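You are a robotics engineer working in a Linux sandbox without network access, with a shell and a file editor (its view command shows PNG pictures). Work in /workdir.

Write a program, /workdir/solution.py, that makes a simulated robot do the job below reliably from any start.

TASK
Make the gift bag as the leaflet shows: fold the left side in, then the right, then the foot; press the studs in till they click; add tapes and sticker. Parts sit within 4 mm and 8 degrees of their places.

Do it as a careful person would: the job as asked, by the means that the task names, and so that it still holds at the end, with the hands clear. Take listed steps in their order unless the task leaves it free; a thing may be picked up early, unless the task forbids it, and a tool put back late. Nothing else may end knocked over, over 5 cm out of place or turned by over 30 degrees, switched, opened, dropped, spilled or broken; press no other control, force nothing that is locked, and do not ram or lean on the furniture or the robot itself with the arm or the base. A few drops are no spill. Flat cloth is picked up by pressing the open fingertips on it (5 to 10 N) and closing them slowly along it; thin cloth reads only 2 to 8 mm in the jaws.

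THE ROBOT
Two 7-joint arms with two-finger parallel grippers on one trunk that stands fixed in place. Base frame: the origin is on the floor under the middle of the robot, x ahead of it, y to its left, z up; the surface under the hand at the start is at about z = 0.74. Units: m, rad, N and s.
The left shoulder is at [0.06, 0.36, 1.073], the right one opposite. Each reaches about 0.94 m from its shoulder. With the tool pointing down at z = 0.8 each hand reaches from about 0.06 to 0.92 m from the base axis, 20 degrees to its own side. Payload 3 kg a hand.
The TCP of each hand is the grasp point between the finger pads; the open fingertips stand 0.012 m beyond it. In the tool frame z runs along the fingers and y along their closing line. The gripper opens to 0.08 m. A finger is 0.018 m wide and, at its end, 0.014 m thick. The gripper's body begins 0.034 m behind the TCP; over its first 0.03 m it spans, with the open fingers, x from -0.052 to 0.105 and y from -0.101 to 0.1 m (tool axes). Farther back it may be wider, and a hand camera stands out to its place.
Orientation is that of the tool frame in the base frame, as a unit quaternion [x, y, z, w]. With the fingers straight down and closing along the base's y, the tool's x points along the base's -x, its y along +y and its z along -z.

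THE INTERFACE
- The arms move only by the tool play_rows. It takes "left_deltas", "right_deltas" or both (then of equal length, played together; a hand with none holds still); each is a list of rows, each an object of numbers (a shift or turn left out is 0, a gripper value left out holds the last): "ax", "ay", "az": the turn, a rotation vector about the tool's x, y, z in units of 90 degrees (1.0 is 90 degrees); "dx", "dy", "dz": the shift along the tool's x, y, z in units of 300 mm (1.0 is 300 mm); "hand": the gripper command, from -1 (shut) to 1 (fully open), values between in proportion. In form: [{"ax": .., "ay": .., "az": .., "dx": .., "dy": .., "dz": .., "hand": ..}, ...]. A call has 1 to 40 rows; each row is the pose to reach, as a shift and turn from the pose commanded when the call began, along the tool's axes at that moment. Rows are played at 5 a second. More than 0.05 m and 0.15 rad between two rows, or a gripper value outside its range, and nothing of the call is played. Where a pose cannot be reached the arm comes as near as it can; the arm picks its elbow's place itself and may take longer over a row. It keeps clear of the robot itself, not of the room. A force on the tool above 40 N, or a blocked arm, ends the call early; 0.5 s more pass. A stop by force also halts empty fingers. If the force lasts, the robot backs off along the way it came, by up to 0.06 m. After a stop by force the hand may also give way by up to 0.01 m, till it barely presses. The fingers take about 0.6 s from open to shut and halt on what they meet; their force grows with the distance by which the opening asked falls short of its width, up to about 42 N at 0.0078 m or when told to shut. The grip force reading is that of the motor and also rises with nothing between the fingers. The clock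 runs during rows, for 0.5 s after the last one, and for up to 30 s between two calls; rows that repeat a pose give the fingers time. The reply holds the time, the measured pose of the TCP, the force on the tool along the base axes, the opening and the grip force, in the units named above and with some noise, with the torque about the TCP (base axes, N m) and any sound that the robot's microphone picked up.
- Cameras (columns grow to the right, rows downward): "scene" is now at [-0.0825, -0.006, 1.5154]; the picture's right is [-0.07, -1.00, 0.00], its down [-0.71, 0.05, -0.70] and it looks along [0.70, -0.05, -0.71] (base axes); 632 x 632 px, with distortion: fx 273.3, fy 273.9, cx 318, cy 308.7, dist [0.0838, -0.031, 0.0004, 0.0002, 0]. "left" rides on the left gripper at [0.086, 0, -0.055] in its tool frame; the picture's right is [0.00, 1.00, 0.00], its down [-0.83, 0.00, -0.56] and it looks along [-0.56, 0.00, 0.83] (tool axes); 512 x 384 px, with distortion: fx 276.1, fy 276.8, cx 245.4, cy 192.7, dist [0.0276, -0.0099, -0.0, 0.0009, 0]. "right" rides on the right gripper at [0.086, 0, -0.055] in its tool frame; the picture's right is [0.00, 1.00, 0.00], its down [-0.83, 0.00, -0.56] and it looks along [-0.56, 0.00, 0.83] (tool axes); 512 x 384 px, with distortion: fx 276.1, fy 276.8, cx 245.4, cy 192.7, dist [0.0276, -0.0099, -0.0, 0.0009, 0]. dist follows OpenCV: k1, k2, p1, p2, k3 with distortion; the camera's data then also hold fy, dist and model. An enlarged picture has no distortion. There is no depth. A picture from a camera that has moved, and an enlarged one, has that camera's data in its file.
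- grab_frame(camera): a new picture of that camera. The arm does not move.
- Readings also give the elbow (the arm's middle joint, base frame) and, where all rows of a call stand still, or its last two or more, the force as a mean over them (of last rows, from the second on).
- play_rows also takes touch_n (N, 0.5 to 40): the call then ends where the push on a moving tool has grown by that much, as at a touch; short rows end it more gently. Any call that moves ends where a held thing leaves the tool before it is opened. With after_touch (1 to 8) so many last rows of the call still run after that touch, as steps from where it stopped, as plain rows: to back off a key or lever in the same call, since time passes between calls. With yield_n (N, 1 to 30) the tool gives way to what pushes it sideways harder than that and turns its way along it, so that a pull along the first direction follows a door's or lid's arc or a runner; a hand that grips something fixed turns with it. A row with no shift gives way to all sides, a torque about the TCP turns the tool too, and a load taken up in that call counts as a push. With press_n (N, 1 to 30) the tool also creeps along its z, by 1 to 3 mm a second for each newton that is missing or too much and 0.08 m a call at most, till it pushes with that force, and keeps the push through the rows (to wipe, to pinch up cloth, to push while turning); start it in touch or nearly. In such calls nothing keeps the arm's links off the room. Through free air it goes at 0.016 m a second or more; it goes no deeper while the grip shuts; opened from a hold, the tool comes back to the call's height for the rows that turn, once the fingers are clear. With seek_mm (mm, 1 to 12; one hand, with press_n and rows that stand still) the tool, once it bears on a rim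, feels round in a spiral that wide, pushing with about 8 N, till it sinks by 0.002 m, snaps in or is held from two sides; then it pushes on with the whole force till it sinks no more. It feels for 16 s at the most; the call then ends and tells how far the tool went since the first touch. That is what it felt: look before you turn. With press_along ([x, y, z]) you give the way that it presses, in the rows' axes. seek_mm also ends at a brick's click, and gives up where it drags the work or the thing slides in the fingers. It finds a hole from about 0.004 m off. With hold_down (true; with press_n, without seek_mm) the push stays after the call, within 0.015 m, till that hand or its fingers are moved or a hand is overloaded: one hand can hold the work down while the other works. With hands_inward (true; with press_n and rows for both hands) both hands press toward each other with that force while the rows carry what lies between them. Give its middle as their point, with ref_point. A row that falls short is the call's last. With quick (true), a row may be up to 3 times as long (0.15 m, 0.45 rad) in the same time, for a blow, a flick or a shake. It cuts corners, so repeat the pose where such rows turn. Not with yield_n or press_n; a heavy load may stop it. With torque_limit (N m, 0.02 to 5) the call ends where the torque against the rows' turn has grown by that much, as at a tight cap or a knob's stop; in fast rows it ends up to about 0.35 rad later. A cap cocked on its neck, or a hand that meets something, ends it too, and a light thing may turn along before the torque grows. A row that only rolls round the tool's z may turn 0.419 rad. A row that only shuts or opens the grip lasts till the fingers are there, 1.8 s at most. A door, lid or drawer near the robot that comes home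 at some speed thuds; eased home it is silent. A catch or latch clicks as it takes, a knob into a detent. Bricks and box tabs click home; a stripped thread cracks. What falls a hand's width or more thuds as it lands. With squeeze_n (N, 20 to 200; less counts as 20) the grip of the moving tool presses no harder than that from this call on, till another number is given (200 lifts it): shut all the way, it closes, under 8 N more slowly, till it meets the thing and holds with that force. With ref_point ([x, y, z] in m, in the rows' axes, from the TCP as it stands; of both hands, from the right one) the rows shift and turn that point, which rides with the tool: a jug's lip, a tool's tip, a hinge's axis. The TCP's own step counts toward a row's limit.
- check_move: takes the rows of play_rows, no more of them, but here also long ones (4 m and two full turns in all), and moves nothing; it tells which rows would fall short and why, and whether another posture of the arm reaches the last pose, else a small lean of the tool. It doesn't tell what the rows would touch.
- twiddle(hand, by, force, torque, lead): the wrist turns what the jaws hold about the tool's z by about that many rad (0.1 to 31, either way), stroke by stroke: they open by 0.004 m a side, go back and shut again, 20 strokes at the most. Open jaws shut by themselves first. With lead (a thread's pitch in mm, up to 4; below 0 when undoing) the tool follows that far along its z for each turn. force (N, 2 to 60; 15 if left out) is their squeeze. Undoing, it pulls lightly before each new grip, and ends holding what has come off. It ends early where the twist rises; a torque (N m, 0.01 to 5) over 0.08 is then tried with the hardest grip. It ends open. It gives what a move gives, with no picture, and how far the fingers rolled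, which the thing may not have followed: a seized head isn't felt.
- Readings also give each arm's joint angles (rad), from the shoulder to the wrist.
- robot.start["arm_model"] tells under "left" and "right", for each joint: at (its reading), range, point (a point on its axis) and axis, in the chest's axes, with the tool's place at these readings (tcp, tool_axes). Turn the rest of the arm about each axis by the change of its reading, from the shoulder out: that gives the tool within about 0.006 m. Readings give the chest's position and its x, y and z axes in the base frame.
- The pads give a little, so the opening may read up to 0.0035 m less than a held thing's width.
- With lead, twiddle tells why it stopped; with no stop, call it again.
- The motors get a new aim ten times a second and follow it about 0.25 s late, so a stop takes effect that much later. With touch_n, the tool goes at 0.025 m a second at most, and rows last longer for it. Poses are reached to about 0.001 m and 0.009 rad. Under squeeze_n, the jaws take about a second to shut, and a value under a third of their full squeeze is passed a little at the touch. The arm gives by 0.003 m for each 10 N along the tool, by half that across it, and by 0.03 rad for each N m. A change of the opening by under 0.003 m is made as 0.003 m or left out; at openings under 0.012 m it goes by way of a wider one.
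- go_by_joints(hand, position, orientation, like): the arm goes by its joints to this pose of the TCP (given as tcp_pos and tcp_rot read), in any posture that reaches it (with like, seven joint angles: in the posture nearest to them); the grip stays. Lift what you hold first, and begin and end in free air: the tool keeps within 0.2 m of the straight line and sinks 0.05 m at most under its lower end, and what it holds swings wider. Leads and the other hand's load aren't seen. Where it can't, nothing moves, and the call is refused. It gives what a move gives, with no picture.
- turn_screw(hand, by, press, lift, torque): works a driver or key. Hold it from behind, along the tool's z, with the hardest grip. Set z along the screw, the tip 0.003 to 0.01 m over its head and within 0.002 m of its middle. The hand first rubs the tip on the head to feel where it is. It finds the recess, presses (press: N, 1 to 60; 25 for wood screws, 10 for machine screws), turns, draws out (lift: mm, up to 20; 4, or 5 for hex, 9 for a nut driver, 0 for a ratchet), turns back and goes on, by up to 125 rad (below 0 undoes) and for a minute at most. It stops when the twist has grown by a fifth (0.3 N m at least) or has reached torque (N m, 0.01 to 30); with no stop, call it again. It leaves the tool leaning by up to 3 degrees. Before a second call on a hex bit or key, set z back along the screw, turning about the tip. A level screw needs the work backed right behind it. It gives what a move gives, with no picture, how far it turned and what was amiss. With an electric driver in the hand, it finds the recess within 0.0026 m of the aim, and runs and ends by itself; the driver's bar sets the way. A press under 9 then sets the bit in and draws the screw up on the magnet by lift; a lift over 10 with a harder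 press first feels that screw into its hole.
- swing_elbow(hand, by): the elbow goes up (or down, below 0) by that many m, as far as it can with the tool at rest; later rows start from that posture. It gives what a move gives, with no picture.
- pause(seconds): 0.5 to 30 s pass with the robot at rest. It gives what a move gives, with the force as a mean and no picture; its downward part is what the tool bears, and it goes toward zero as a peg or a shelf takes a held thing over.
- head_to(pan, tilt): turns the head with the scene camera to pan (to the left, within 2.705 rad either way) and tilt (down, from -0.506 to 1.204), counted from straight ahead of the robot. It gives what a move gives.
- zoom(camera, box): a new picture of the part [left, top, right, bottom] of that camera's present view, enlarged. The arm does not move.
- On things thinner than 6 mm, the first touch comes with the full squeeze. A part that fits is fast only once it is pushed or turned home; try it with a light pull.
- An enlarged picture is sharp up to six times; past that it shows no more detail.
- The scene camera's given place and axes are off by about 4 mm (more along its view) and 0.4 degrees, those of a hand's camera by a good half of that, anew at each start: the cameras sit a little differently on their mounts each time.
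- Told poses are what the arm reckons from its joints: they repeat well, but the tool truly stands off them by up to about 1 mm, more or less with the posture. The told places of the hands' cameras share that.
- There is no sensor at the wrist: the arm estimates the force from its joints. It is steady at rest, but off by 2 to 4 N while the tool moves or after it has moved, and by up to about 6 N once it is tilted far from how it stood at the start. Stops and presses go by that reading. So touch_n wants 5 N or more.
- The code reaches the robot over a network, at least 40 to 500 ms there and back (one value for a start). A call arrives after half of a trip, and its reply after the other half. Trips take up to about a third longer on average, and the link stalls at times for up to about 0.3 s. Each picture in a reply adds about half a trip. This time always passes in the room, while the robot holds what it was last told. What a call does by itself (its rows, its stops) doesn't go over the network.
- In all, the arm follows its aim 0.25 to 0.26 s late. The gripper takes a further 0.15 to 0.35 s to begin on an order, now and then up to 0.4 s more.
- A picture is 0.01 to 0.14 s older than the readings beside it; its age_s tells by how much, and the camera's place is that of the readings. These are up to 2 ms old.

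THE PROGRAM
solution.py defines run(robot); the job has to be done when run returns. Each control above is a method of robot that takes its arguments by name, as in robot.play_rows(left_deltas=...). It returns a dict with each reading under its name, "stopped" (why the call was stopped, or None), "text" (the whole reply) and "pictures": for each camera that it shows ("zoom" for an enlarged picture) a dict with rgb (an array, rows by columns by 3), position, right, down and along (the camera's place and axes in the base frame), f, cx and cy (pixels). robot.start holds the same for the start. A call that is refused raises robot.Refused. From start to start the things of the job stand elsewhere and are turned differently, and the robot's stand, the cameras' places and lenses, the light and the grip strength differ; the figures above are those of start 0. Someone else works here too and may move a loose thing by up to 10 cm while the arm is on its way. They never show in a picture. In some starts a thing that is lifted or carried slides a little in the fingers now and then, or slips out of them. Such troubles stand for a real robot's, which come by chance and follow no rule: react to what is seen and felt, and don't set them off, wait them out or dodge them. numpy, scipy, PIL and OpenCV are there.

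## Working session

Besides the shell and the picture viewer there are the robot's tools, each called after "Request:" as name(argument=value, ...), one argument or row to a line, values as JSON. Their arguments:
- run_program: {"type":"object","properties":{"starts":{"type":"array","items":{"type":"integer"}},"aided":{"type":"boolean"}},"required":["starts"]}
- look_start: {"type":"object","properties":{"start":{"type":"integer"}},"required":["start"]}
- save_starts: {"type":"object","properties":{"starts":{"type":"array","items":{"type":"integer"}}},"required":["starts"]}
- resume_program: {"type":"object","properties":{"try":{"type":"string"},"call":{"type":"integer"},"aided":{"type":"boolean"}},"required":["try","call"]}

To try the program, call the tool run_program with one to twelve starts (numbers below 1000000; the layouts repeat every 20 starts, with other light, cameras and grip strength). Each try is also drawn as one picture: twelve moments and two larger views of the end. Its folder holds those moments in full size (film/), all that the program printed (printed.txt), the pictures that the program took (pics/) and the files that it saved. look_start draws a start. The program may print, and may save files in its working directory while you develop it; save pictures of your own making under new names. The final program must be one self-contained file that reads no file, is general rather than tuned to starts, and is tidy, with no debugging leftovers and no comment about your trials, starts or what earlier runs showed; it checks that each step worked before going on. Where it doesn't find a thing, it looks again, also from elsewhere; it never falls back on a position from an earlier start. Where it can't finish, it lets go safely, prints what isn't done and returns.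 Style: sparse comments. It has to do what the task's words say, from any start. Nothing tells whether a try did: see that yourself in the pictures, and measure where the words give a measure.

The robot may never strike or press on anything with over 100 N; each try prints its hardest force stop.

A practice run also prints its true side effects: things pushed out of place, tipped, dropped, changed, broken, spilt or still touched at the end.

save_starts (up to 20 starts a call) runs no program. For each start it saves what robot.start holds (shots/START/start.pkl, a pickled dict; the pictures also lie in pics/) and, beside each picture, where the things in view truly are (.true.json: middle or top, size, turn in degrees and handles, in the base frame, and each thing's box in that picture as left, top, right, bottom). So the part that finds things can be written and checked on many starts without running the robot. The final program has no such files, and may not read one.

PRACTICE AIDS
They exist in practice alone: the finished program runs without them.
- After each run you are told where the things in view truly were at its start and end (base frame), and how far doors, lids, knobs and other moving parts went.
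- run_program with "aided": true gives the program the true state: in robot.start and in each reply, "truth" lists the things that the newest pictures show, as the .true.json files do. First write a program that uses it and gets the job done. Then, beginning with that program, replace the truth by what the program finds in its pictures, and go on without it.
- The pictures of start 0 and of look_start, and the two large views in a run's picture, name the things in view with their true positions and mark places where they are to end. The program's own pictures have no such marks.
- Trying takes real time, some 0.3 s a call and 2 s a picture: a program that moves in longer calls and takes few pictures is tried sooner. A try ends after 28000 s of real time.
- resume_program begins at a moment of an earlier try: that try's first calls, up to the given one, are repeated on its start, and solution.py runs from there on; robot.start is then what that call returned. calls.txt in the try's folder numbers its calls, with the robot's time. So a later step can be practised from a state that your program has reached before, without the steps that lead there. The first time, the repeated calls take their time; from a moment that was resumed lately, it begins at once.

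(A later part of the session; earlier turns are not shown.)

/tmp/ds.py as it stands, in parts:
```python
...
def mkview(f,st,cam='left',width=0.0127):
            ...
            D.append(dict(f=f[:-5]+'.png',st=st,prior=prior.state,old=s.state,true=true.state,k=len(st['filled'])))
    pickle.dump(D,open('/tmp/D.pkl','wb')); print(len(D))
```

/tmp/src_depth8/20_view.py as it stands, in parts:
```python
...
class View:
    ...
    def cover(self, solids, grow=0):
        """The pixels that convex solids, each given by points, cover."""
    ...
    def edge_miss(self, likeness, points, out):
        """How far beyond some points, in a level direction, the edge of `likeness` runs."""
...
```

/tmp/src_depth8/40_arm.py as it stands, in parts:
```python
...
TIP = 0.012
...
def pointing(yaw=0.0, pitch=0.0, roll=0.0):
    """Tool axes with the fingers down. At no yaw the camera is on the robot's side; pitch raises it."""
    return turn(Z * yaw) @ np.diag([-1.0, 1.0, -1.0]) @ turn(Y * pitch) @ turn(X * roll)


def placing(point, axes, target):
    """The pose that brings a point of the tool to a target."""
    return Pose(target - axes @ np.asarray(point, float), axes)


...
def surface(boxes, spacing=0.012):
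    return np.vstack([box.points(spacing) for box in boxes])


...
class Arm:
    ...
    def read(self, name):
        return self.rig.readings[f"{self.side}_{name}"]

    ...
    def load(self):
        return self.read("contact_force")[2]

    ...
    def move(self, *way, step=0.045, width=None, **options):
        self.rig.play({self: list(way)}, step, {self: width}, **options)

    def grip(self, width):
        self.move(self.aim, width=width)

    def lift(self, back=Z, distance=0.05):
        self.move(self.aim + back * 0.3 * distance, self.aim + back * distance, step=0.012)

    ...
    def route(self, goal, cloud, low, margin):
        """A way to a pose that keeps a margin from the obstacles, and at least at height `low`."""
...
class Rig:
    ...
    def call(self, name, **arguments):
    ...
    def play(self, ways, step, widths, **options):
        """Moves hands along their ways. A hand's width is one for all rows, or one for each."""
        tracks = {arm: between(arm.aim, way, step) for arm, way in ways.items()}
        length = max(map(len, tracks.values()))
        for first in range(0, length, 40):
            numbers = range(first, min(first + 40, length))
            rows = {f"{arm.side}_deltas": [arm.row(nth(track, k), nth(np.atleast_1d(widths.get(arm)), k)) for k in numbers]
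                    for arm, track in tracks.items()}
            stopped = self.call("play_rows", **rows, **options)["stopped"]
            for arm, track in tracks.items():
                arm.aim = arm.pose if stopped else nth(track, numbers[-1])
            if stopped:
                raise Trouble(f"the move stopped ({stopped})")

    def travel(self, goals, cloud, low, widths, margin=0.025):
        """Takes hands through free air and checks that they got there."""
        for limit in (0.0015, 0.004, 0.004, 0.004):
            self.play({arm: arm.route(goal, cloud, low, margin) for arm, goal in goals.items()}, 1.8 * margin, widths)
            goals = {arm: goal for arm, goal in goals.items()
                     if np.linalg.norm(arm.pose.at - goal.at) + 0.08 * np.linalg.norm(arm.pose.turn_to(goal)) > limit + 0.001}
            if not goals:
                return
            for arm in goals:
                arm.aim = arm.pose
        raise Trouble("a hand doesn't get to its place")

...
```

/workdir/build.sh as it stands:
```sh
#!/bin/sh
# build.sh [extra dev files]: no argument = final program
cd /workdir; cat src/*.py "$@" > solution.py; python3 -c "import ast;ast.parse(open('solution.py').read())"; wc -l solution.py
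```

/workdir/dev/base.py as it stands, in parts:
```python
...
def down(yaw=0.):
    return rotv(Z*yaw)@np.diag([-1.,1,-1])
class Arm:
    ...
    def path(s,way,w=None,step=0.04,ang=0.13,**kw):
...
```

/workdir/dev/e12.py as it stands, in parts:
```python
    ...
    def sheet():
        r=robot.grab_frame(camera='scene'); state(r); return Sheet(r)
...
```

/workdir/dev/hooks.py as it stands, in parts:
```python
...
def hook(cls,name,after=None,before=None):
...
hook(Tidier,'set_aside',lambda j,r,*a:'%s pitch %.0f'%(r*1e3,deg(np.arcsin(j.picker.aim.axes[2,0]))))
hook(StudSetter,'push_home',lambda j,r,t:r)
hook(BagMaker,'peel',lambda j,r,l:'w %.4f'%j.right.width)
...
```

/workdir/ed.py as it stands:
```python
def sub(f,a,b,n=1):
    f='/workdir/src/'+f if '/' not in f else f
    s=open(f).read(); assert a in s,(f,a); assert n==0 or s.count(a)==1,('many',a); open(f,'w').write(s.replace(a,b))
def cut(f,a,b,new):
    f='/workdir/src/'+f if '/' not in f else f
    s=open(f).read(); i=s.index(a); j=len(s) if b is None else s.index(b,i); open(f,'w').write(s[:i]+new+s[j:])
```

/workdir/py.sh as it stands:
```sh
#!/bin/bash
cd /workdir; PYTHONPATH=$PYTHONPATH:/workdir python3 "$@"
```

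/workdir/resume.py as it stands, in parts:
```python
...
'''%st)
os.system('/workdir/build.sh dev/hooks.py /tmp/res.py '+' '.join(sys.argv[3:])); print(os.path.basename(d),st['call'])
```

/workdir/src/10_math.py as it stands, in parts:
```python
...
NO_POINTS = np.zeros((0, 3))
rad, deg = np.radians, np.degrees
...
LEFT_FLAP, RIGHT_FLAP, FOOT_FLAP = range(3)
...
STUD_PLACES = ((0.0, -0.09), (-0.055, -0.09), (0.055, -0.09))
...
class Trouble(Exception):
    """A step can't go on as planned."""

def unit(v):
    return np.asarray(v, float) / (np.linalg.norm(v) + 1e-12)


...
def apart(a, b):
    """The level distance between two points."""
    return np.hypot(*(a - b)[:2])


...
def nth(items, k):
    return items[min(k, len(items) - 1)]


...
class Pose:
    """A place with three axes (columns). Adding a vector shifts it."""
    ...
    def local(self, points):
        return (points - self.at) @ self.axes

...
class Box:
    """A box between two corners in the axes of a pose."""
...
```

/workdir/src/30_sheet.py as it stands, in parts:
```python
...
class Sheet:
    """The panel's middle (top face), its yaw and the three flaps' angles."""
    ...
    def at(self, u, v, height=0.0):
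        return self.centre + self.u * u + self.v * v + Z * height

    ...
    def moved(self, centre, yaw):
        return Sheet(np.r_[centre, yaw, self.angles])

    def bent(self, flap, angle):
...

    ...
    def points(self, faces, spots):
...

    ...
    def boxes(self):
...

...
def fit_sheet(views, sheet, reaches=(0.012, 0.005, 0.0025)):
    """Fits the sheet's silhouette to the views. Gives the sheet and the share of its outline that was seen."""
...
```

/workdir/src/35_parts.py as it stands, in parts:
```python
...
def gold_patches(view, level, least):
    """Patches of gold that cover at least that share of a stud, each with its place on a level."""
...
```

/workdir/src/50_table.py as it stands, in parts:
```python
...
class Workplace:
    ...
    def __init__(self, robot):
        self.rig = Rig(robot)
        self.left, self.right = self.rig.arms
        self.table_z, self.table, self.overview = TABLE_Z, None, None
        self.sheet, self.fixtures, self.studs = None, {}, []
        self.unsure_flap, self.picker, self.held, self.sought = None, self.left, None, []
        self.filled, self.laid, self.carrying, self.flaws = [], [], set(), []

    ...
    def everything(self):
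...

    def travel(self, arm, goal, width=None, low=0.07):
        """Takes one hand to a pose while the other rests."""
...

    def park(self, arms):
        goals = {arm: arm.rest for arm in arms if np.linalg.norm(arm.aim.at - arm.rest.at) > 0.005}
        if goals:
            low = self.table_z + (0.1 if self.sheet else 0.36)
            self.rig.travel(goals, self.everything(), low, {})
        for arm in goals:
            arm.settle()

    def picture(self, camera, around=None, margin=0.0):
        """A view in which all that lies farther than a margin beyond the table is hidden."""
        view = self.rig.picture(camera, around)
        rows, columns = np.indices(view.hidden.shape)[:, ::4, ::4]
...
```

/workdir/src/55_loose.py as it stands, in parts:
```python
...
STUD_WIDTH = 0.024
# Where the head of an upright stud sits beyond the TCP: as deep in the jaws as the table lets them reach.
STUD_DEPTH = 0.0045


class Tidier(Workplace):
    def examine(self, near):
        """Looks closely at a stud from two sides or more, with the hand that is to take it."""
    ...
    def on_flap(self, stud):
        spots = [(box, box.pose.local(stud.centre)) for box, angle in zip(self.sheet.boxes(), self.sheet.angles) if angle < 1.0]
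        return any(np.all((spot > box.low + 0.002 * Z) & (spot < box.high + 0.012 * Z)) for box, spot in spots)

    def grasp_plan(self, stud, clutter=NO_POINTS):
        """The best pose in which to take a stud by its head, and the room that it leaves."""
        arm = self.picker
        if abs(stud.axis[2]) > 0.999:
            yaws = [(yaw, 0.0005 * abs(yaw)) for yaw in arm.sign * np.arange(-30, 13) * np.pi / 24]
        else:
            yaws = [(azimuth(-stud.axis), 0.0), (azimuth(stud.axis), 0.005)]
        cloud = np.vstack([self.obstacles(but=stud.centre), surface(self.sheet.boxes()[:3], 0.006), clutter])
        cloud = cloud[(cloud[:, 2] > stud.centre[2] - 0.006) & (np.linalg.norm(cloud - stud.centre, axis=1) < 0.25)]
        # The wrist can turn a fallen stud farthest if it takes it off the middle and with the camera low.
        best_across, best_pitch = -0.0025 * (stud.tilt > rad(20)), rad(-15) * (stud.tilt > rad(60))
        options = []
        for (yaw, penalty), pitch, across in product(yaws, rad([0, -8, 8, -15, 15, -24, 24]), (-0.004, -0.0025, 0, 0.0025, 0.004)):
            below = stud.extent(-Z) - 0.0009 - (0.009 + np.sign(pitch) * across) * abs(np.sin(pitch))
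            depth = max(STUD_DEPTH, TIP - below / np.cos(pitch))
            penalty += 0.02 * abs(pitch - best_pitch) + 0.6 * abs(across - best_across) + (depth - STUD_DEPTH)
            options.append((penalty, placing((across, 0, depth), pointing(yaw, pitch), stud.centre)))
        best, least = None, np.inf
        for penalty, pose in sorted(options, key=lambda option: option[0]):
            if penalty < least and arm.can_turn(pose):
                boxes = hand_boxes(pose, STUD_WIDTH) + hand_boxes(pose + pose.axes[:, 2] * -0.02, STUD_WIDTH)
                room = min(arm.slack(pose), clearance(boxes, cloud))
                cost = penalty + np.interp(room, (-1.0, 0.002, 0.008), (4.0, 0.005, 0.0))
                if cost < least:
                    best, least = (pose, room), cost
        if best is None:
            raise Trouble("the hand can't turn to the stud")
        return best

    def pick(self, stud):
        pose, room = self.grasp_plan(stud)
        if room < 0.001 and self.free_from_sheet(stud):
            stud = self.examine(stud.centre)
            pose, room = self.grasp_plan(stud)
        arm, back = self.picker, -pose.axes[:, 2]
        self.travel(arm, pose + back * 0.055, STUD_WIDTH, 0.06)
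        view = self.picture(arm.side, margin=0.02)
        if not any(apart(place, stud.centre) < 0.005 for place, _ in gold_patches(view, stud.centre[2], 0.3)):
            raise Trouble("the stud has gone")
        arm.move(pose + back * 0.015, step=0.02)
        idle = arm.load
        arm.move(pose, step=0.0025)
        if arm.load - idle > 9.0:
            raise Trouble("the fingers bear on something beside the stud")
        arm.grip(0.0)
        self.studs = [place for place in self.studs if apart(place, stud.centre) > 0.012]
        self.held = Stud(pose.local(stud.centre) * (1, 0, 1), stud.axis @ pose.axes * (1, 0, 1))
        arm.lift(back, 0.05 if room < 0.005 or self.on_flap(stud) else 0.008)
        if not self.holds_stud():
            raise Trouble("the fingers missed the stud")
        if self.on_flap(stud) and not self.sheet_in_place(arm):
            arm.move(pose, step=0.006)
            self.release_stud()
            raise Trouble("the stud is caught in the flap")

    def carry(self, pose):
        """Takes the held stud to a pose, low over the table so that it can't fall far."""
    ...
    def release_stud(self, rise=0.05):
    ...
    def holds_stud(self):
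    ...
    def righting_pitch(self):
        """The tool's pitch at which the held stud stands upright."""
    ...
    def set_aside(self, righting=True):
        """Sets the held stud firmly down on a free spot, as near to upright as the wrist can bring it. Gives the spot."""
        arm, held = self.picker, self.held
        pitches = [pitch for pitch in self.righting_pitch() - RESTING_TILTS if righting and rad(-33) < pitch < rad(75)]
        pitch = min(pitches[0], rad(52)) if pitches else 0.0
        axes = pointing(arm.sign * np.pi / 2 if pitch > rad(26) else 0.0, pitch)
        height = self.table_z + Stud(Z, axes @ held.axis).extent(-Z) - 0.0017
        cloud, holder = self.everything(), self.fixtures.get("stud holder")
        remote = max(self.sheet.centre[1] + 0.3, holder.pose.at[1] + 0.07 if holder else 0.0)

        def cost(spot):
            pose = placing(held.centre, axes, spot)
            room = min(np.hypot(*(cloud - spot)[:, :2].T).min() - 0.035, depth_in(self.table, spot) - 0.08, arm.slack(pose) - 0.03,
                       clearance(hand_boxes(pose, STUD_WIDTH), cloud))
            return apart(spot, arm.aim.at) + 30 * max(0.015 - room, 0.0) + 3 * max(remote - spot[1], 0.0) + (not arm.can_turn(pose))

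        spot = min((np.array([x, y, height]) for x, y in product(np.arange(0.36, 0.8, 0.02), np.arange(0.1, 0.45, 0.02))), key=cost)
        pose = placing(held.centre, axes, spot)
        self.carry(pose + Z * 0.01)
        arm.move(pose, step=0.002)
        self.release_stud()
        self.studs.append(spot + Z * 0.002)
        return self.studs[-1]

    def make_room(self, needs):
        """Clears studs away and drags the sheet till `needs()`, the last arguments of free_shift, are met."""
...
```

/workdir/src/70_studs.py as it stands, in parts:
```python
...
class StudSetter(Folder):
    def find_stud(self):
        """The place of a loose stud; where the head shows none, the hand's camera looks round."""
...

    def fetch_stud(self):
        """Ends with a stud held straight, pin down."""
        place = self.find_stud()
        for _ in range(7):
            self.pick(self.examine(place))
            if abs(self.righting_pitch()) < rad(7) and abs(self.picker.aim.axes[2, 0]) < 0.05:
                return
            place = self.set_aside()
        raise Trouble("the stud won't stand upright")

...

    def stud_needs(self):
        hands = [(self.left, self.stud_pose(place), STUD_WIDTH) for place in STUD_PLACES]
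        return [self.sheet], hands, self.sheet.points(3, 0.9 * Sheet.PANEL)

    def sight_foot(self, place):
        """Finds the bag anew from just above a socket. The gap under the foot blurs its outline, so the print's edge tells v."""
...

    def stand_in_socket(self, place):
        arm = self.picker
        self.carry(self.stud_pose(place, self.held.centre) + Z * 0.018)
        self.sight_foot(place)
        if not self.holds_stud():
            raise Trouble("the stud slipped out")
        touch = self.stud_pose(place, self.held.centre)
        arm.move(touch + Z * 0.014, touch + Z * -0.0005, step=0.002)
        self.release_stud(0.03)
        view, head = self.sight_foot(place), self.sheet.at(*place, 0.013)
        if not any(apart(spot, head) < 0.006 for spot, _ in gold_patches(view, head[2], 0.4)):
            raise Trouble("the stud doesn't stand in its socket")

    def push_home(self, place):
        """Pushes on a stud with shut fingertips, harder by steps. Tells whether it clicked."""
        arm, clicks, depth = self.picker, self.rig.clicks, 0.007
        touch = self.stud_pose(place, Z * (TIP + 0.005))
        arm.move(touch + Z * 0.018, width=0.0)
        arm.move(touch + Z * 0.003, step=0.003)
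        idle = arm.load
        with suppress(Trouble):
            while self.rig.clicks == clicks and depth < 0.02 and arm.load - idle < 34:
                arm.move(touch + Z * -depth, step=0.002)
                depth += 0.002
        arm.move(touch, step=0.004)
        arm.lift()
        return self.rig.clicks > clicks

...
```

```bash
cd /workdir && cat > /tmp/e.py <<'E'
from ed import *
sub('src/10_math.py','''def unit(v):''','''class OutOfReach(Trouble):
    """An arm fell short of a pose."""


def unit(v):''')
sub('src/40_arm.py','''            stopped = self.call("play_rows", **rows, **options)["stopped"]
            for arm, track in tracks.items():
                arm.aim = arm.pose if stopped else nth(track, numbers[-1])
            if stopped:
                raise Trouble(f"the move stopped ({stopped})")
''','''            reply = self.call("play_rows", **rows, **options)
            short = "out of reach" in reply["text"]
            for arm, track in tracks.items():
                arm.aim = arm.pose if short or reply["stopped"] else nth(track, numbers[-1])
            if reply["stopped"]:
                raise Trouble(reply["stopped"])
            if short:
                raise OutOfReach("a pose is out of reach")
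''')
sub('src/40_arm.py','''            self.play({arm: arm.route(goal, cloud, low, margin) for arm, goal in goals.items()}, 1.8 * margin, widths)
''','''            with suppress(OutOfReach):
                self.play({arm: arm.route(goal, cloud, low, margin) for arm, goal in goals.items()}, 1.8 * margin, widths)
''')
sub('src/40_arm.py','''        raise Trouble("a hand doesn't get to its place")''','''        raise OutOfReach("a hand doesn't get to its place")''')
sub('src/50_table.py','''        if goals:
            low = self.table_z + (0.1 if self.sheet else 0.36)
            self.rig.travel(goals, self.everything(), low, {})
        for arm in goals:
''','''        try:
            if goals:
                self.rig.travel(goals, self.everything(), self.table_z + (0.1 if self.sheet else 0.36), {})
        except OutOfReach:
            # A cramped arm gets home by its joints, if it is high enough for that.
            if min(arm.aim.at[2] for arm in goals) < self.table_z + 0.09:
                raise
        for arm in goals:
''')
sub('src/55_loose.py','''# Where the head of an upright stud sits beyond the TCP: as deep in the jaws as the table lets them reach.
STUD_DEPTH = 0.0045
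''','''# Where the head of an upright stud sits beyond the TCP: as deep in the jaws as the table allows, or proud of the fingertips.
DEEP, PROUD = 0.0045, 0.008
''')
sub('src/55_loose.py','''        spots = [(box, box.pose.local(stud.centre)) for box, angle in zip(self.sheet.boxes(), self.sheet.angles) if angle < 1.0]
''','''        spots = [(box, box.pose.local(stud.centre) * (1, 1, np.sign(np.cos(angle))))
                 for box, angle in zip(self.sheet.boxes(), self.sheet.angles)]
''')
sub('src/55_loose.py','def grasp_plan(self, stud, clutter=NO_POINTS):','def grasp_plan(self, stud, seat):')
sub('src/55_loose.py',', surface(self.sheet.boxes()[:3], 0.006), clutter])',', surface(self.sheet.boxes()[:3], 0.006)])')
sub('src/55_loose.py','stud.centre[2] - 0.006)','stud.centre[2] + seat - 0.0108)')
sub('src/55_loose.py','depth = max(STUD_DEPTH, TIP','depth = max(seat, TIP')
sub('src/55_loose.py','(depth - STUD_DEPTH)','(depth - seat)')
sub('src/55_loose.py','''    def pick(self, stud):
        pose, room = self.grasp_plan(stud)''','''    def pick(self, stud, seat=DEEP):
        pose, room = self.grasp_plan(stud, seat)''')
sub('src/55_loose.py','''            pose, room = self.grasp_plan(stud)
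''','''            pose, room = self.grasp_plan(stud, seat)
''')
sub('src/55_loose.py','''        arm.move(pose, step=0.002)
        self.release_stud()
        self.studs.append''','''        with suppress(Trouble):
            arm.move(pose, step=0.002, touch_n=12.0)
        self.release_stud()
        self.studs.append''')
cut('src/70_studs.py','    def fetch_stud(self):','    def stud_needs','''    def fetch_stud(self, seat):
        """Ends with a stud held straight, pin down."""
        place = self.find_stud()
        for _ in range(7):
            stud = self.examine(place)
            self.pick(stud, seat if stud.tilt < rad(7) else DEEP)
            if abs(self.righting_pitch()) < rad(7) and abs(self.picker.aim.axes[2, 0]) < 0.05:
                return
            place = self.set_aside()
        raise Trouble("the stud won't stand upright")

    def stud_pose(self, place, head):
        """The pose in which the pin of a stud, with its head at that point of the tool, meets a socket."""
        return placing(head, pointing(self.sheet.yaw + np.pi / 2), self.sheet.at(*place, 0.0107))

''')
sub('src/70_studs.py','self.stud_pose(place), STUD_WIDTH','self.stud_pose(place, Z * DEEP), STUD_WIDTH')
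cut('src/70_studs.py','    def stand_in_socket',None,'''    def push_home(self, touch):
        """Pushes on a stud, harder by steps, till it clicks."""
        arm, clicks, depth = self.picker, self.rig.clicks, 0.007
        arm.move(touch + Z * 0.014, touch + Z * 0.003, step=0.003)
        idle = arm.load
        with suppress(Trouble):
            while self.rig.clicks == clicks and depth < 0.02 and arm.load - idle < 34:
                arm.move(touch + Z * -depth, step=0.002)
                depth += 0.002
        arm.move(touch + Z * -0.001, step=0.004)
        if self.rig.clicks == clicks:
            raise Trouble("the stud doesn't click")

    def stand_in_socket(self, place):
        """Leaves the held stud standing in a socket, with the shut fingertips over it."""
        arm, touch = self.picker, self.stud_pose(place, self.held.centre)
        arm.move(touch + Z * 0.014, touch + Z * -0.0005, step=0.002)
        self.release_stud(0.03)
        view, head = self.sight_foot(place), self.sheet.at(*place, 0.013)
        if not any(apart(spot, head) < 0.006 for spot, _ in gold_patches(view, head[2], 0.4)):
            raise Trouble("the stud doesn't stand in its socket")
        arm.grip(0.0)

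    def set_stud(self, place):
        """The first stud stays in the jaws till it clicks, or the foot would spring up and throw it."""
        self.make_room(self.stud_needs)
        self.fetch_stud(DEEP if self.filled else PROUD)
        self.carry(self.stud_pose(place, self.held.centre) + Z * 0.018)
        self.sight_foot(place)
        if not self.holds_stud():
            raise Trouble("the stud slipped out")
        if self.filled:
            self.stand_in_socket(place)
        self.push_home(self.stud_pose(place, self.held.centre if self.held else Z * (TIP + 0.005)))
        self.filled.append(place)
        self.sheet = self.sheet.bent(FOOT_FLAP, np.pi)
        self.release_stud()
''')
sub('dev/hooks.py',"hook(StudSetter,'push_home',lambda j,r,t:r)","hook(StudSetter,'push_home',lambda j,r,t:True,lambda j,t:'')")
E
./py.sh /tmp/e.py; sed -n 38,48p src/70_studs.py; sed -n 40,80p /tmp/ds.py; ls /tmp/*.py
```

```text
        return [self.sheet], hands, self.sheet.points(3, 0.9 * Sheet.PANEL)

    def sight_foot(self, place):
        """Finds the bag anew from just above a socket. The gap under the foot blurs its outline, so the print's edge tells v."""
        view = self.picture(self.picker.side)
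        self.refit([view])
        sheet = self.sheet
        fold = sheet.points(FOOT_FLAP, np.array([(0.0, place[0] + side) for side in np.linspace(-0.02, 0.02, 21)]))
        self.sheet = sheet.moved(sheet.centre - sheet.v * view.edge_miss(view.vivid, fold, -sheet.v), sheet.yaw)
        return view

/tmp/c.py
/tmp/ds.py
/tmp/e.py
/tmp/f.py
/tmp/g.py
/tmp/h.py
/tmp/hg.py
/tmp/low.py
/tmp/m.py
/tmp/res.py
/tmp/t.py
/tmp/t1.py
/tmp/t2.py
/tmp/t3.py
/tmp/t4.py
/tmp/ud.py
/tmp/ud2.py
/tmp/ud3.py
/tmp/x.py
```

```bash
cd /workdir && cat > /tmp/e.py <<'E'
from ed import *
sub('src/70_studs.py','''        self.sheet = self.sheet.bent(FOOT_FLAP, np.pi)
        self.release_stud()
''','''        self.sheet = self.sheet.bent(FOOT_FLAP, np.pi)
        if self.held:
            self.release_stud()
        else:
            self.picker.lift()
''')
E
./py.sh /tmp/e.py; cat > /tmp/t.py <<'E'
import sys; sys.path.insert(0,'/workdir'); sys.path.insert(0,'/tmp')
from ds import *
D=pickle.load(open('/tmp/D.pkl','rb')); E=[]
rng=np.random.default_rng(0)
for q in D:
    st=q['st']; v=mkview(q['f'],st)
    fx={k:Box(Pose(b[0],b[1]),b[2],b[3]) for k,b in st['fixtures'].items()}
    v.hidden|=v.cover([b.points(0.04) for b in fx.values()],6)
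    t=Sheet(q['true']); p=Sheet(q['prior']); p=p.moved(t.centre+np.r_[rng.normal(0,0.002,2),0],t.yaw+rng.normal(0,0.01))
    s,share=fit_sheet([v],p); place=STUD_PLACES[q['k']]
    fold=s.points(FOOT_FLAP,np.array([(0.0,place[0]+side) for side in np.linspace(-0.02,0.02,21)]))
    s=s.moved(s.centre-s.v*v.edge_miss(v.vivid,fold,-s.v),s.yaw)
    E.append(np.r_[(t.local(s.at(*place))[:2]-place)*1e3,share])
E=np.array(E); print(len(E),E.mean(0).round(2),E.std(0).round(2),np.abs(E).max(0).round(2),E[:,2].min())
E
python3 /tmp/t.py
```

```text
50 [0.17 0.69 0.8 ] [0.87 0.8  0.11] [2.77 2.3  1.  ] 0.5662650602409639
```

```bash
cd /workdir && cat > /tmp/t.py <<'E'
import sys; sys.path.insert(0,'/workdir'); sys.path.insert(0,'/tmp')
from ds import *
import ds
D=pickle.load(open('/tmp/D.pkl','rb'))
for q in D:
    st=q['st']; v=q['v']=mkview(q['f'],st)
    fx={k:Box(Pose(b[0],b[1]),b[2],b[3]) for k,b in st['fixtures'].items()}
    v.hidden|=v.cover([b.points(0.04) for b in fx.values()],6)
def go(tag):
  rng=np.random.default_rng(0); E=[]
  for q in D:
    v=q['v']; t=Sheet(q['true']); p=Sheet(q['prior']); p=p.moved(t.centre+np.r_[rng.normal(0,0.002,2),0],t.yaw+rng.normal(0,0.01))
    s,share=fit_sheet([v],p); place=STUD_PLACES[q['k']]
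    fold=s.points(FOOT_FLAP,np.array([(0.0,place[0]+side) for side in np.linspace(-0.02,0.02,21)]))
    s=s.moved(s.centre-s.v*v.edge_miss(v.vivid,fold,-s.v),s.yaw)
    E.append(np.r_[(t.local(s.at(*place))[:2]-place)*1e3,share,q['k'],deg(s.yaw-t.yaw)])
  E=np.array(E)
  for k in range(3):
    e=E[E[:,3]==k][:,[0,1,2,4]]; print(tag,k,len(e),e.mean(0).round(2),e.std(0).round(2),np.abs(e).max(0).round(2),e[:,2].min().round(2))
go('new')
old=open('/tmp/src_depth8/30_sheet.py').read(); exec(old,ds.__dict__); Sheet=ds.Sheet; fit_sheet=ds.fit_sheet
go('old')
E
python3 /tmp/t.py
```

```text
new 0 19 [0.12 0.26 0.72 0.07] [0.76 0.67 0.09 0.59] [1.72 1.38 0.88 1.4 ] 0.57
new 1 18 [ 0.56  0.98  0.82 -0.75] [0.74 0.65 0.09 0.6 ] [1.81 1.98 1.   2.08] 0.64
new 2 13 [-0.3   0.92  0.91  0.77] [0.94 0.89 0.07 0.44] [2.77 2.3  0.98 1.44] 0.73
old 0 19 [ 0.15  0.25  0.8  -0.03] [0.78 0.69 0.06 0.75] [1.77 1.39 0.9  1.59] 0.64
old 1 18 [ 0.62  0.97  0.82 -0.73] [0.78 0.65 0.09 0.62] [2.21 1.98 1.   2.09] 0.64
old 2 13 [-0.08  0.89  0.9   0.83] [0.61 0.9  0.08 0.38] [1.3  2.3  0.98 1.46] 0.73
```

```bash
cd /workdir && ./build.sh dev/hooks.py dev/stat.py && python3 -c "import solution" && rm -f log.txt
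```

```text
1817 solution.py
```

Request:
run_program(
  starts=[129,130,131,132,133,135,136,137,138,139,140,143],
  aided=true,
)

```text
start 129: the program crashed; ended at 269 s after 177 calls; force stops 0; side effects: press stud is still touched; picture: runs/117_start129/film.png
truly, at the start (base frame, m): printed sheet middle [0.415, -0.027, 0.74], turned -89.0 degrees; white tape strip middle [0.445, -0.32, 0.785], turned -104.0 degrees; white tape strip middle [0.504, -0.334, 0.785], turned -104.0 degrees; purple sticker middle [0.567, -0.347, 0.786], turned -104.0 degrees; gold press stud middle [0.459, -0.019, 0.748], turned -160.0 degrees; gold press stud middle [0.46, 0.029, 0.748], turned -147.0 degrees; gold press stud middle [0.331, 0.319, 0.747], turned 147.0 degrees; printed sheet right flap middle [0.419, -0.151, 0.756], turned to 19.7 degrees (shut 180.0, open 0.0); tape strip holder middle [0.504, -0.355, 0.762], turned -104.0 degrees; leaflet middle [0.678, 0.041, 0.873], turned -86.0 degrees; stud holder middle [0.418, 0.29, 0.748], turned -90.0 degrees; printed sheet foot flap middle [0.287, -0.029, 0.751], turned to 32.0 degrees (shut 180.0, open 0.0); printed sheet left flap middle [0.414, 0.097, 0.756], turned to 19.7 degrees (shut 180.0, open 0.0)
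truly, at the end (base frame, m): printed sheet middle [0.417, 0.026, 0.74], turned -88.0 degrees; gold press stud middle [0.46, 0.36, 0.747], turned -160.0 degrees; gold press stud middle [0.52, 0.36, 0.747], turned -147.0 degrees; gold press stud middle [0.331, 0.319, 0.755], turned 147.0 degrees; stud holder middle [0.418, 0.29, 0.748], turned -90.0 degrees; printed sheet left flap middle [0.417, 0.06, 0.742], turned to 179.3 degrees (shut 180.0, open 0.0); printed sheet foot flap middle [0.326, 0.023, 0.749], turned to 166.3 degrees (shut 180.0, open 0.0); printed sheet right flap middle [0.419, -0.008, 0.744], turned to 179.4 degrees (shut 180.0, open 0.0); leaflet middle [0.678, 0.041, 0.873], turned -86.0 degrees
truly, parts that move: printed sheet right flap turns from 180 (shut) to 0 (open) degrees: 19.7 at the start, 19.7 to 180.3 on the way, 179.4 at the end; printed sheet foot flap turns from 180 (shut) to 0 (open) degrees: 32 at the start, 32 to 180.3 on the way, 166.3 at the end; printed sheet left flap turns from 180 (shut) to 0 (open) degrees: 19.7 at the start, 19.7 to 180.3 on the way, 179.3 at the end
Traceback (most recent call last):
  File "solution.py", line 1713, in run
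    undone = BagMaker(robot).make()
  File "solution.py", line 1706, in make
    while steps and self.attempt(*steps[0]):
                    ~~~~~~~~~~~~^^^^^^^^^^^
  File "solution.py", line 1744, in g
    r=f(self,*a,**k)
  File "solution.py", line 1687, in attempt
    step(*arguments)
    ~~~~^^^^^^^^^^^^
  File "solution.py", line 1472, in set_stud
    self.fetch_stud(DEEP if self.filled else PROUD)
    ~~~~~~~~~~~~~~~^^^^^^^^^^^^^^^^^^^^^^^^^^^^^^^^
  File "solution.py", line 1423, in fetch_stud
    self.pick(stud, seat if stud.tilt < rad(7) else DEEP)
    ~~~~~~~~~^^^^^^^^^^^^^^^^^^^^^^^^^^^^^^^^^^^^^^^^^^^^
  File "solution.py", line 1745, in g
    if after: log('%4d %5.0f  %s'%(rig.n,getattr(rig,'clock',0),name),after(self,r,*a))
                                                                      ~~~~~^^^^^^^^^^^
TypeError: <lambda>() takes 3 positional arguments but 4 were given

start 130: the program crashed; ended at 269 s after 159 calls; force stops 0; side effects: press stud is still touched; picture: runs/117_start130/film.png
truly, at the start (base frame, m): printed sheet middle [0.393, 0.0, 0.74], turned -97.0 degrees; white tape strip middle [0.37, -0.305, 0.785], turned -98.0 degrees; white tape strip middle [0.43, -0.313, 0.785], turned -98.0 degrees; purple sticker middle [0.494, -0.32, 0.786], turned -98.0 degrees; gold press stud middle [0.249, 0.082, 0.747], turned -14.0 degrees; gold press stud middle [0.483, 0.331, 0.747], turned 76.0 degrees; gold press stud middle [0.387, 0.356, 0.747], turned -164.0 degrees; printed sheet left flap middle [0.409, 0.123, 0.756], turned to 19.7 degrees (shut 180.0, open 0.0); stud holder middle [0.418, 0.29, 0.748], turned -90.0 degrees; tape strip holder middle [0.432, -0.334, 0.762], turned -98.0 degrees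; leaflet middle [0.681, 0.042, 0.873], turned -91.0 degrees; printed sheet right flap middle [0.38, -0.123, 0.756], turned to 19.7 degrees (shut 180.0, open 0.0); printed sheet foot flap middle [0.266, 0.015, 0.751], turned to 32.0 degrees (shut 180.0, open 0.0)
truly, at the end (base frame, m): printed sheet middle [0.405, 0.032, 0.74], turned -97.0 degrees; white tape strip middle [0.37, -0.305, 0.785], turned -98.0 degrees; white tape strip middle [0.43, -0.313, 0.785], turned -98.0 degrees; purple sticker middle [0.494, -0.32, 0.786], turned -98.0 degrees; gold press stud middle [0.441, 0.38, 0.747], turned -7.0 degrees; gold press stud middle [0.483, 0.331, 0.747], turned 76.0 degrees; gold press stud middle [0.387, 0.355, 0.755], turned -164.0 degrees; stud holder middle [0.418, 0.29, 0.748], turned -90.0 degrees; printed sheet left flap middle [0.41, 0.065, 0.742], turned to 179.3 degrees (shut 180.0, open 0.0); printed sheet foot flap middle [0.314, 0.043, 0.749], turned to 166.5 degrees (shut 180.0, open 0.0); printed sheet right flap middle [0.402, -0.002, 0.744], turned to 179.4 degrees (shut 180.0, open 0.0); tape strip holder middle [0.432, -0.334, 0.762], turned -98.0 degrees; leaflet middle [0.681, 0.042, 0.873], turned -91.0 degrees
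truly, parts that move: printed sheet left flap turns from 180 (shut) to 0 (open) degrees: 19.7 at the start, 19.7 to 180.3 on the way, 179.3 at the end; printed sheet right flap turns from 180 (shut) to 0 (open) degrees: 19.7 at the start, 19.7 to 180.3 on the way, 179.4 at the end; printed sheet foot flap turns from 180 (shut) to 0 (open) degrees: 32 at the start, 32 to 180.3 on the way, 166.5 at the end
Traceback (most recent call last):
  File "solution.py", line 1713, in run
    undone = BagMaker(robot).make()
  File "solution.py", line 1706, in make
    while steps and self.attempt(*steps[0]):
                    ~~~~~~~~~~~~^^^^^^^^^^^
  File "solution.py", line 1744, in g
    r=f(self,*a,**k)
  File "solution.py", line 1687, in attempt
    step(*arguments)
    ~~~~^^^^^^^^^^^^
  File "solution.py", line 1472, in set_stud
    self.fetch_stud(DEEP if self.filled else PROUD)
    ~~~~~~~~~~~~~~~^^^^^^^^^^^^^^^^^^^^^^^^^^^^^^^^
  File "solution.py", line 1423, in fetch_stud
    self.pick(stud, seat if stud.tilt < rad(7) else DEEP)
    ~~~~~~~~~^^^^^^^^^^^^^^^^^^^^^^^^^^^^^^^^^^^^^^^^^^^^
  File "solution.py", line 1745, in g
    if after: log('%4d %5.0f  %s'%(rig.n,getattr(rig,'clock',0),name),after(self,r,*a))
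                                                                      ~~~~~^^^^^^^^^^^
TypeError: <lambda>() takes 3 positional arguments but 4 were given

start 131: the program crashed; ended at 262 s after 161 calls; force stops 1, the hardest at 40 N; side effects: press stud is still touched; picture: runs/117_start131/film.png
truly, at the start (base frame, m): printed sheet middle [0.466, -0.095, 0.74], turned -102.0 degrees; white tape strip middle [0.346, -0.388, 0.785], turned -84.0 degrees; white tape strip middle [0.405, -0.382, 0.785], turned -84.0 degrees; purple sticker middle [0.47, -0.373, 0.786], turned -84.0 degrees; gold press stud middle [0.594, 0.294, 0.747], turned 116.0 degrees; gold press stud middle [0.583, 0.213, 0.747], turned 18.0 degrees; leaflet middle [0.72, 0.022, 0.873], turned -90.0 degrees; tape strip holder middle [0.412, -0.401, 0.762], turned -84.0 degrees; stud holder middle [0.468, 0.24, 0.748], turned -90.0 degrees; printed sheet right flap middle [0.442, -0.217, 0.756], turned to 19.5 degrees (shut 180.0, open 0.0); printed sheet left flap middle [0.492, 0.025, 0.756], turned to 19.5 degrees (shut 180.0, open 0.0)
truly, at the end (base frame, m): printed sheet middle [0.496, -0.038, 0.74], turned -91.0 degrees; white tape strip middle [0.346, -0.388, 0.785], turned -84.0 degrees; white tape strip middle [0.405, -0.382, 0.785], turned -84.0 degrees; purple sticker middle [0.47, -0.373, 0.786], turned -84.0 degrees; gold press stud middle [0.594, 0.294, 0.747], turned 116.0 degrees; gold press stud middle [0.345, 0.102, 0.755], turned 116.0 degrees; printed sheet foot flap middle [0.405, -0.036, 0.749], turned to 166.4 degrees (shut 180.0, open 0.0); stud holder middle [0.468, 0.24, 0.748], turned -90.0 degrees; printed sheet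 left flap middle [0.498, -0.004, 0.742], turned to 179.3 degrees (shut 180.0, open 0.0); printed sheet right flap middle [0.497, -0.072, 0.744], turned to 179.4 degrees (shut 180.0, open 0.0); tape strip holder middle [0.412, -0.401, 0.762], turned -84.0 degrees; leaflet middle [0.72, 0.022, 0.873], turned -90.0 degrees
truly, parts that move: printed sheet right flap turns from 180 (shut) to 0 (open) degrees: 19.5 at the start, 19.2 to 180.3 on the way, 179.4 at the end; printed sheet left flap turns from 180 (shut) to 0 (open) degrees: 19.5 at the start, 19.4 to 180.3 on the way, 179.3 at the end; printed sheet foot flap turns from 180 (shut) to 0 (open) degrees: 32 at the start, 32 to 180.3 on the way, 166.4 at the end
folding the left side: stopped in row 3 (right hand): the force on the tool passed its limit at 40 N (the readings are from after the stop); the commanded pose is now the measured one
Traceback (most recent call last):
  File "solution.py", line 1713, in run
    undone = BagMaker(robot).make()
  File "solution.py", line 1706, in make
    while steps and self.attempt(*steps[0]):
                    ~~~~~~~~~~~~^^^^^^^^^^^
  File "solution.py", line 1744, in g
    r=f(self,*a,**k)
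  File "solution.py", line 1687, in attempt
    step(*arguments)
    ~~~~^^^^^^^^^^^^
  File "solution.py", line 1472, in set_stud
    self.fetch_stud(DEEP if self.filled else PROUD)
    ~~~~~~~~~~~~~~~^^^^^^^^^^^^^^^^^^^^^^^^^^^^^^^^
  File "solution.py", line 1423, in fetch_stud
    self.pick(stud, seat if stud.tilt < rad(7) else DEEP)
    ~~~~~~~~~^^^^^^^^^^^^^^^^^^^^^^^^^^^^^^^^^^^^^^^^^^^^
  File "solution.py", line 1745, in g
    if after: log('%4d %5.0f  %s'%(rig.n,getattr(rig,'clock',0),name),after(self,r,*a))
                                                                      ~~~~~^^^^^^^^^^^
TypeError: <lambda>() takes 3 positional arguments but 4 were given

start 132: the program crashed; ended at 296 s after 191 calls; force stops 0; side effects: press stud is still touched; picture: runs/117_start132/film.png
truly, at the start (base frame, m): printed sheet middle [0.516, -0.017, 0.74], turned -78.0 degrees; white tape strip middle [0.398, -0.411, 0.785], turned -58.0 degrees; white tape strip middle [0.449, -0.38, 0.785], turned -58.0 degrees; purple sticker middle [0.503, -0.343, 0.786], turned -58.0 degrees; gold press stud middle [0.422, 0.158, 0.747], turned -130.0 degrees; gold press stud middle [0.583, -0.006, 0.748], turned 17.0 degrees; gold press stud middle [0.47, 0.283, 0.747], turned -74.0 degrees; printed sheet right flap middle [0.543, -0.138, 0.756], turned to 19.7 degrees (shut 180.0, open 0.0); printed sheet left flap middle [0.492, 0.104, 0.756], turned to 19.7 degrees (shut 180.0, open 0.0); stud holder middle [0.518, 0.24, 0.748], turned -90.0 degrees; tape strip holder middle [0.464, -0.394, 0.762], turned -58.0 degrees; printed sheet foot flap middle [0.391, -0.044, 0.751], turned to 32.0 degrees (shut 180.0, open 0.0); leaflet middle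 [0.783, 0.004, 0.873], turned -89.0 degrees
truly, at the end (base frame, m): printed sheet middle [0.526, 0.01, 0.74], turned -89.0 degrees; white tape strip middle [0.398, -0.411, 0.785], turned -58.0 degrees; white tape strip middle [0.449, -0.38, 0.785], turned -58.0 degrees; purple sticker middle [0.503, -0.343, 0.786], turned -58.0 degrees; gold press stud middle [0.581, 0.32, 0.747], turned 18.0 degrees; gold press stud middle [0.469, 0.283, 0.755], turned -73.0 degrees; stud holder middle [0.518, 0.24, 0.748], turned -90.0 degrees; printed sheet left flap middle [0.527, 0.044, 0.742], turned to 179.3 degrees (shut 180.0, open 0.0); printed sheet foot flap middle [0.435, 0.008, 0.749], turned to 166.6 degrees (shut 180.0, open 0.0); printed sheet right flap middle [0.528, -0.024, 0.744], turned to 179.4 degrees (shut 180.0, open 0.0); tape strip holder middle [0.464, -0.394, 0.762], turned -58.0 degrees; leaflet middle [0.783, 0.004, 0.873], turned -89.0 degrees
truly, parts that move: printed sheet right flap turns from 180 (shut) to 0 (open) degrees: 19.7 at the start, 19.5 to 180.3 on the way, 179.4 at the end; printed sheet left flap turns from 180 (shut) to 0 (open) degrees: 19.7 at the start, 19 to 180.3 on the way, 179.3 at the end; printed sheet foot flap turns from 180 (shut) to 0 (open) degrees: 32 at the start, 32 to 180.3 on the way, 166.6 at the end
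setting stud 1: the stud has gone
Traceback (most recent call last):
  File "solution.py", line 1713, in run
    undone = BagMaker(robot).make()
  File "solution.py", line 1706, in make
    while steps and self.attempt(*steps[0]):
                    ~~~~~~~~~~~~^^^^^^^^^^^
  File "solution.py", line 1744, in g
    r=f(self,*a,**k)
  File "solution.py", line 1687, in attempt
    step(*arguments)
    ~~~~^^^^^^^^^^^^
  File "solution.py", line 1472, in set_stud
    self.fetch_stud(DEEP if self.filled else PROUD)
    ~~~~~~~~~~~~~~~^^^^^^^^^^^^^^^^^^^^^^^^^^^^^^^^
  File "solution.py", line 1423, in fetch_stud
    self.pick(stud, seat if stud.tilt < rad(7) else DEEP)
    ~~~~~~~~~^^^^^^^^^^^^^^^^^^^^^^^^^^^^^^^^^^^^^^^^^^^^
  File "solution.py", line 1745, in g
    if after: log('%4d %5.0f  %s'%(rig.n,getattr(rig,'clock',0),name),after(self,r,*a))
                                                                      ~~~~~^^^^^^^^^^^
TypeError: <lambda>() takes 3 positional arguments but 4 were given

start 133: the program crashed; ended at 215 s after 136 calls; force stops 0; side effects: press stud is still touched; picture: runs/117_start133/film.png
truly, at the start (base frame, m): printed sheet middle [0.429, -0.097, 0.74], turned -98.0 degrees; white tape strip middle [0.426, -0.386, 0.785], turned -126.0 degrees; white tape strip middle [0.475, -0.422, 0.785], turned -126.0 degrees; purple sticker middle [0.529, -0.458, 0.786], turned -126.0 degrees; gold press stud middle [0.445, 0.17, 0.747], turned -78.0 degrees; gold press stud middle [0.594, -0.089, 0.747], turned 46.0 degrees; gold press stud middle [0.588, -0.131, 0.747], turned 168.0 degrees; leaflet middle [0.73, -0.129, 0.873], turned -91.0 degrees; tape strip holder middle [0.467, -0.441, 0.762], turned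 -126.0 degrees; printed sheet right flap middle [0.414, -0.22, 0.756], turned to 19.5 degrees (shut 180.0, open 0.0); printed sheet left flap middle [0.448, 0.025, 0.756], turned to 19.5 degrees (shut 180.0, open 0.0); stud holder middle [0.452, 0.202, 0.748], turned -126.0 degrees; printed sheet foot flap middle [0.303, -0.08, 0.751], turned to 32.0 degrees (shut 180.0, open 0.0)
truly, at the end (base frame, m): printed sheet middle [0.442, -0.044, 0.74], turned -98.0 degrees; white tape strip middle [0.426, -0.386, 0.785], turned -126.0 degrees; white tape strip middle [0.475, -0.422, 0.785], turned -126.0 degrees; purple sticker middle [0.529, -0.458, 0.786], turned -126.0 degrees; gold press stud middle [0.445, 0.17, 0.755], turned -78.0 degrees; gold press stud middle [0.594, -0.089, 0.747], turned 46.0 degrees; gold press stud middle [0.588, -0.131, 0.747], turned 168.0 degrees; stud holder middle [0.452, 0.202, 0.748], turned -126.0 degrees; printed sheet left flap middle [0.448, -0.01, 0.742], turned to 179.3 degrees (shut 180.0, open 0.0); printed sheet foot flap middle [0.352, -0.032, 0.749], turned to 166.5 degrees (shut 180.0, open 0.0); printed sheet right flap middle [0.439, -0.078, 0.744], turned to 179.4 degrees (shut 180.0, open 0.0); tape strip holder middle [0.467, -0.441, 0.762], turned -126.0 degrees; leaflet middle [0.73, -0.129, 0.873], turned -91.0 degrees
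truly, parts that move: printed sheet right flap turns from 180 (shut) to 0 (open) degrees: 19.5 at the start, 19.5 to 180.3 on the way, 179.4 at the end; printed sheet left flap turns from 180 (shut) to 0 (open) degrees: 19.5 at the start, 19.5 to 180.3 on the way, 179.3 at the end; printed sheet foot flap turns from 180 (shut) to 0 (open) degrees: 32 at the start, 32 to 180.3 on the way, 166.5 at the end
Traceback (most recent call last):
  File "solution.py", line 1713, in run
    undone = BagMaker(robot).make()
  File "solution.py", line 1706, in make
    while steps and self.attempt(*steps[0]):
                    ~~~~~~~~~~~~^^^^^^^^^^^
  File "solution.py", line 1744, in g
    r=f(self,*a,**k)
  File "solution.py", line 1687, in attempt
    step(*arguments)
    ~~~~^^^^^^^^^^^^
  File "solution.py", line 1472, in set_stud
    self.fetch_stud(DEEP if self.filled else PROUD)
    ~~~~~~~~~~~~~~~^^^^^^^^^^^^^^^^^^^^^^^^^^^^^^^^
  File "solution.py", line 1423, in fetch_stud
    self.pick(stud, seat if stud.tilt < rad(7) else DEEP)
    ~~~~~~~~~^^^^^^^^^^^^^^^^^^^^^^^^^^^^^^^^^^^^^^^^^^^^
  File "solution.py", line 1745, in g
    if after: log('%4d %5.0f  %s'%(rig.n,getattr(rig,'clock',0),name),after(self,r,*a))
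                                                                      ~~~~~^^^^^^^^^^^
TypeError: <lambda>() takes 3 positional arguments but 4 were given

start 135: the program crashed; ended at 291 s after 179 calls; force stops 1, the hardest at 40 N; side effects: press stud is still touched; picture: runs/117_start135/film.png
truly, at the start (base frame, m): printed sheet middle [0.393, 0.078, 0.74], turned -95.0 degrees; white tape strip middle [0.325, -0.299, 0.785], turned -56.0 degrees; white tape strip middle [0.375, -0.265, 0.785], turned -56.0 degrees; purple sticker middle [0.427, -0.227, 0.786], turned -56.0 degrees; gold press stud middle [0.391, 0.353, 0.747], turned 132.0 degrees; gold press stud middle [0.444, 0.123, 0.748], turned -94.0 degrees; gold press stud middle [0.525, 0.309, 0.747], turned -136.0 degrees; printed sheet right flap middle [0.385, -0.046, 0.756], turned to 19.5 degrees (shut 180.0, open 0.0); stud holder middle [0.418, 0.29, 0.748], turned -90.0 degrees; leaflet middle [0.651, 0.035, 0.873], turned -86.0 degrees; printed sheet left flap middle [0.404, 0.201, 0.756], turned to 19.5 degrees (shut 180.0, open 0.0); printed sheet foot flap middle [0.266, 0.088, 0.751], turned to 32.0 degrees (shut 180.0, open 0.0); tape strip holder middle [0.39, -0.279, 0.762], turned -56.0 degrees
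truly, at the end (base frame, m): printed sheet middle [0.386, 0.017, 0.74], turned -95.0 degrees; white tape strip middle [0.325, -0.299, 0.785], turned -56.0 degrees; white tape strip middle [0.375, -0.265, 0.785], turned -56.0 degrees; purple sticker middle [0.427, -0.227, 0.786], turned -56.0 degrees; gold press stud middle [0.391, 0.354, 0.755], turned 132.0 degrees; gold press stud middle [0.441, 0.38, 0.747], turned -94.0 degrees; gold press stud middle [0.525, 0.309, 0.747], turned -136.0 degrees; stud holder middle [0.418, 0.29, 0.748], turned -90.0 degrees; printed sheet left flap middle [0.39, 0.05, 0.742], turned to 179.3 degrees (shut 180.0, open 0.0); printed sheet foot flap middle [0.295, 0.024, 0.749], turned to 166.5 degrees (shut 180.0, open 0.0); printed sheet right flap middle [0.384, -0.017, 0.744], turned to 179.4 degrees (shut 180.0, open 0.0); tape strip holder middle [0.39, -0.279, 0.762], turned -56.0 degrees; leaflet middle [0.651, 0.035, 0.873], turned -86.0 degrees
truly, parts that move: printed sheet right flap turns from 180 (shut) to 0 (open) degrees: 19.5 at the start, 19.5 to 180.3 on the way, 179.4 at the end; printed sheet left flap turns from 180 (shut) to 0 (open) degrees: 19.5 at the start, 19 to 180.3 on the way, 179.3 at the end; printed sheet foot flap turns from 180 (shut) to 0 (open) degrees: 32 at the start, 32 to 180.3 on the way, 166.5 at the end
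folding the left side: stopped in row 1 (left hand): the force on the tool passed its limit at 40 N (the readings are from after the stop); the commanded pose is now the measured one
Traceback (most recent call last):
  File "solution.py", line 1713, in run
    undone = BagMaker(robot).make()
  File "solution.py", line 1706, in make
    while steps and self.attempt(*steps[0]):
                    ~~~~~~~~~~~~^^^^^^^^^^^
  File "solution.py", line 1744, in g
    r=f(self,*a,**k)
  File "solution.py", line 1687, in attempt
    step(*arguments)
    ~~~~^^^^^^^^^^^^
  File "solution.py", line 1472, in set_stud
    self.fetch_stud(DEEP if self.filled else PROUD)
    ~~~~~~~~~~~~~~~^^^^^^^^^^^^^^^^^^^^^^^^^^^^^^^^
  File "solution.py", line 1423, in fetch_stud
    self.pick(stud, seat if stud.tilt < rad(7) else DEEP)
    ~~~~~~~~~^^^^^^^^^^^^^^^^^^^^^^^^^^^^^^^^^^^^^^^^^^^^
  File "solution.py", line 1745, in g
    if after: log('%4d %5.0f  %s'%(rig.n,getattr(rig,'clock',0),name),after(self,r,*a))
                                                                      ~~~~~^^^^^^^^^^^
TypeError: <lambda>() takes 3 positional arguments but 4 were given

start 136: the program crashed; ended at 272 s after 184 calls; force stops 0; side effects: press stud is still touched; picture: runs/117_start136/film.png
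truly, at the start (base frame, m): printed sheet middle [0.394, -0.025, 0.74], turned -93.0 degrees; white tape strip middle [0.33, -0.246, 0.785], turned -89.0 degrees; white tape strip middle [0.39, -0.245, 0.785], turned -89.0 degrees; purple sticker middle [0.455, -0.241, 0.786], turned -89.0 degrees; gold press stud middle [0.524, 0.236, 0.747], turned -28.0 degrees; gold press stud middle [0.555, -0.029, 0.747], turned -130.0 degrees; gold press stud middle [0.388, -0.008, 0.748], turned 22.0 degrees; tape strip holder middle [0.396, -0.264, 0.762], turned -89.0 degrees; printed sheet right flap middle [0.39, -0.149, 0.756], turned to 19.7 degrees (shut 180.0, open 0.0); leaflet middle [0.683, -0.013, 0.873], turned -91.0 degrees; stud holder middle [0.418, 0.24, 0.748], turned -90.0 degrees; printed sheet left flap middle [0.401, 0.098, 0.756], turned to 19.7 degrees (shut 180.0, open 0.0); printed sheet foot flap middle [0.266, -0.019, 0.751], turned to 32.0 degrees (shut 180.0, open 0.0)
truly, at the end (base frame, m): printed sheet middle [0.406, 0.028, 0.74], turned -93.0 degrees; white tape strip middle [0.33, -0.246, 0.785], turned -89.0 degrees; white tape strip middle [0.39, -0.245, 0.785], turned -89.0 degrees; purple sticker middle [0.455, -0.241, 0.786], turned -89.0 degrees; gold press stud middle [0.524, 0.236, 0.747], turned -28.0 degrees; gold press stud middle [0.555, -0.03, 0.755], turned -130.0 degrees; gold press stud middle [0.379, 0.32, 0.747], turned 22.0 degrees; leaflet middle [0.683, -0.013, 0.873], turned -91.0 degrees; printed sheet right flap middle [0.406, -0.006, 0.744], turned to 179.4 degrees (shut 180.0, open 0.0); printed sheet left flap middle [0.409, 0.062, 0.742], turned to 179.3 degrees (shut 180.0, open 0.0); printed sheet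 foot flap middle [0.315, 0.032, 0.749], turned to 166.3 degrees (shut 180.0, open 0.0); tape strip holder middle [0.396, -0.264, 0.762], turned -89.0 degrees; stud holder middle [0.418, 0.24, 0.748], turned -90.0 degrees
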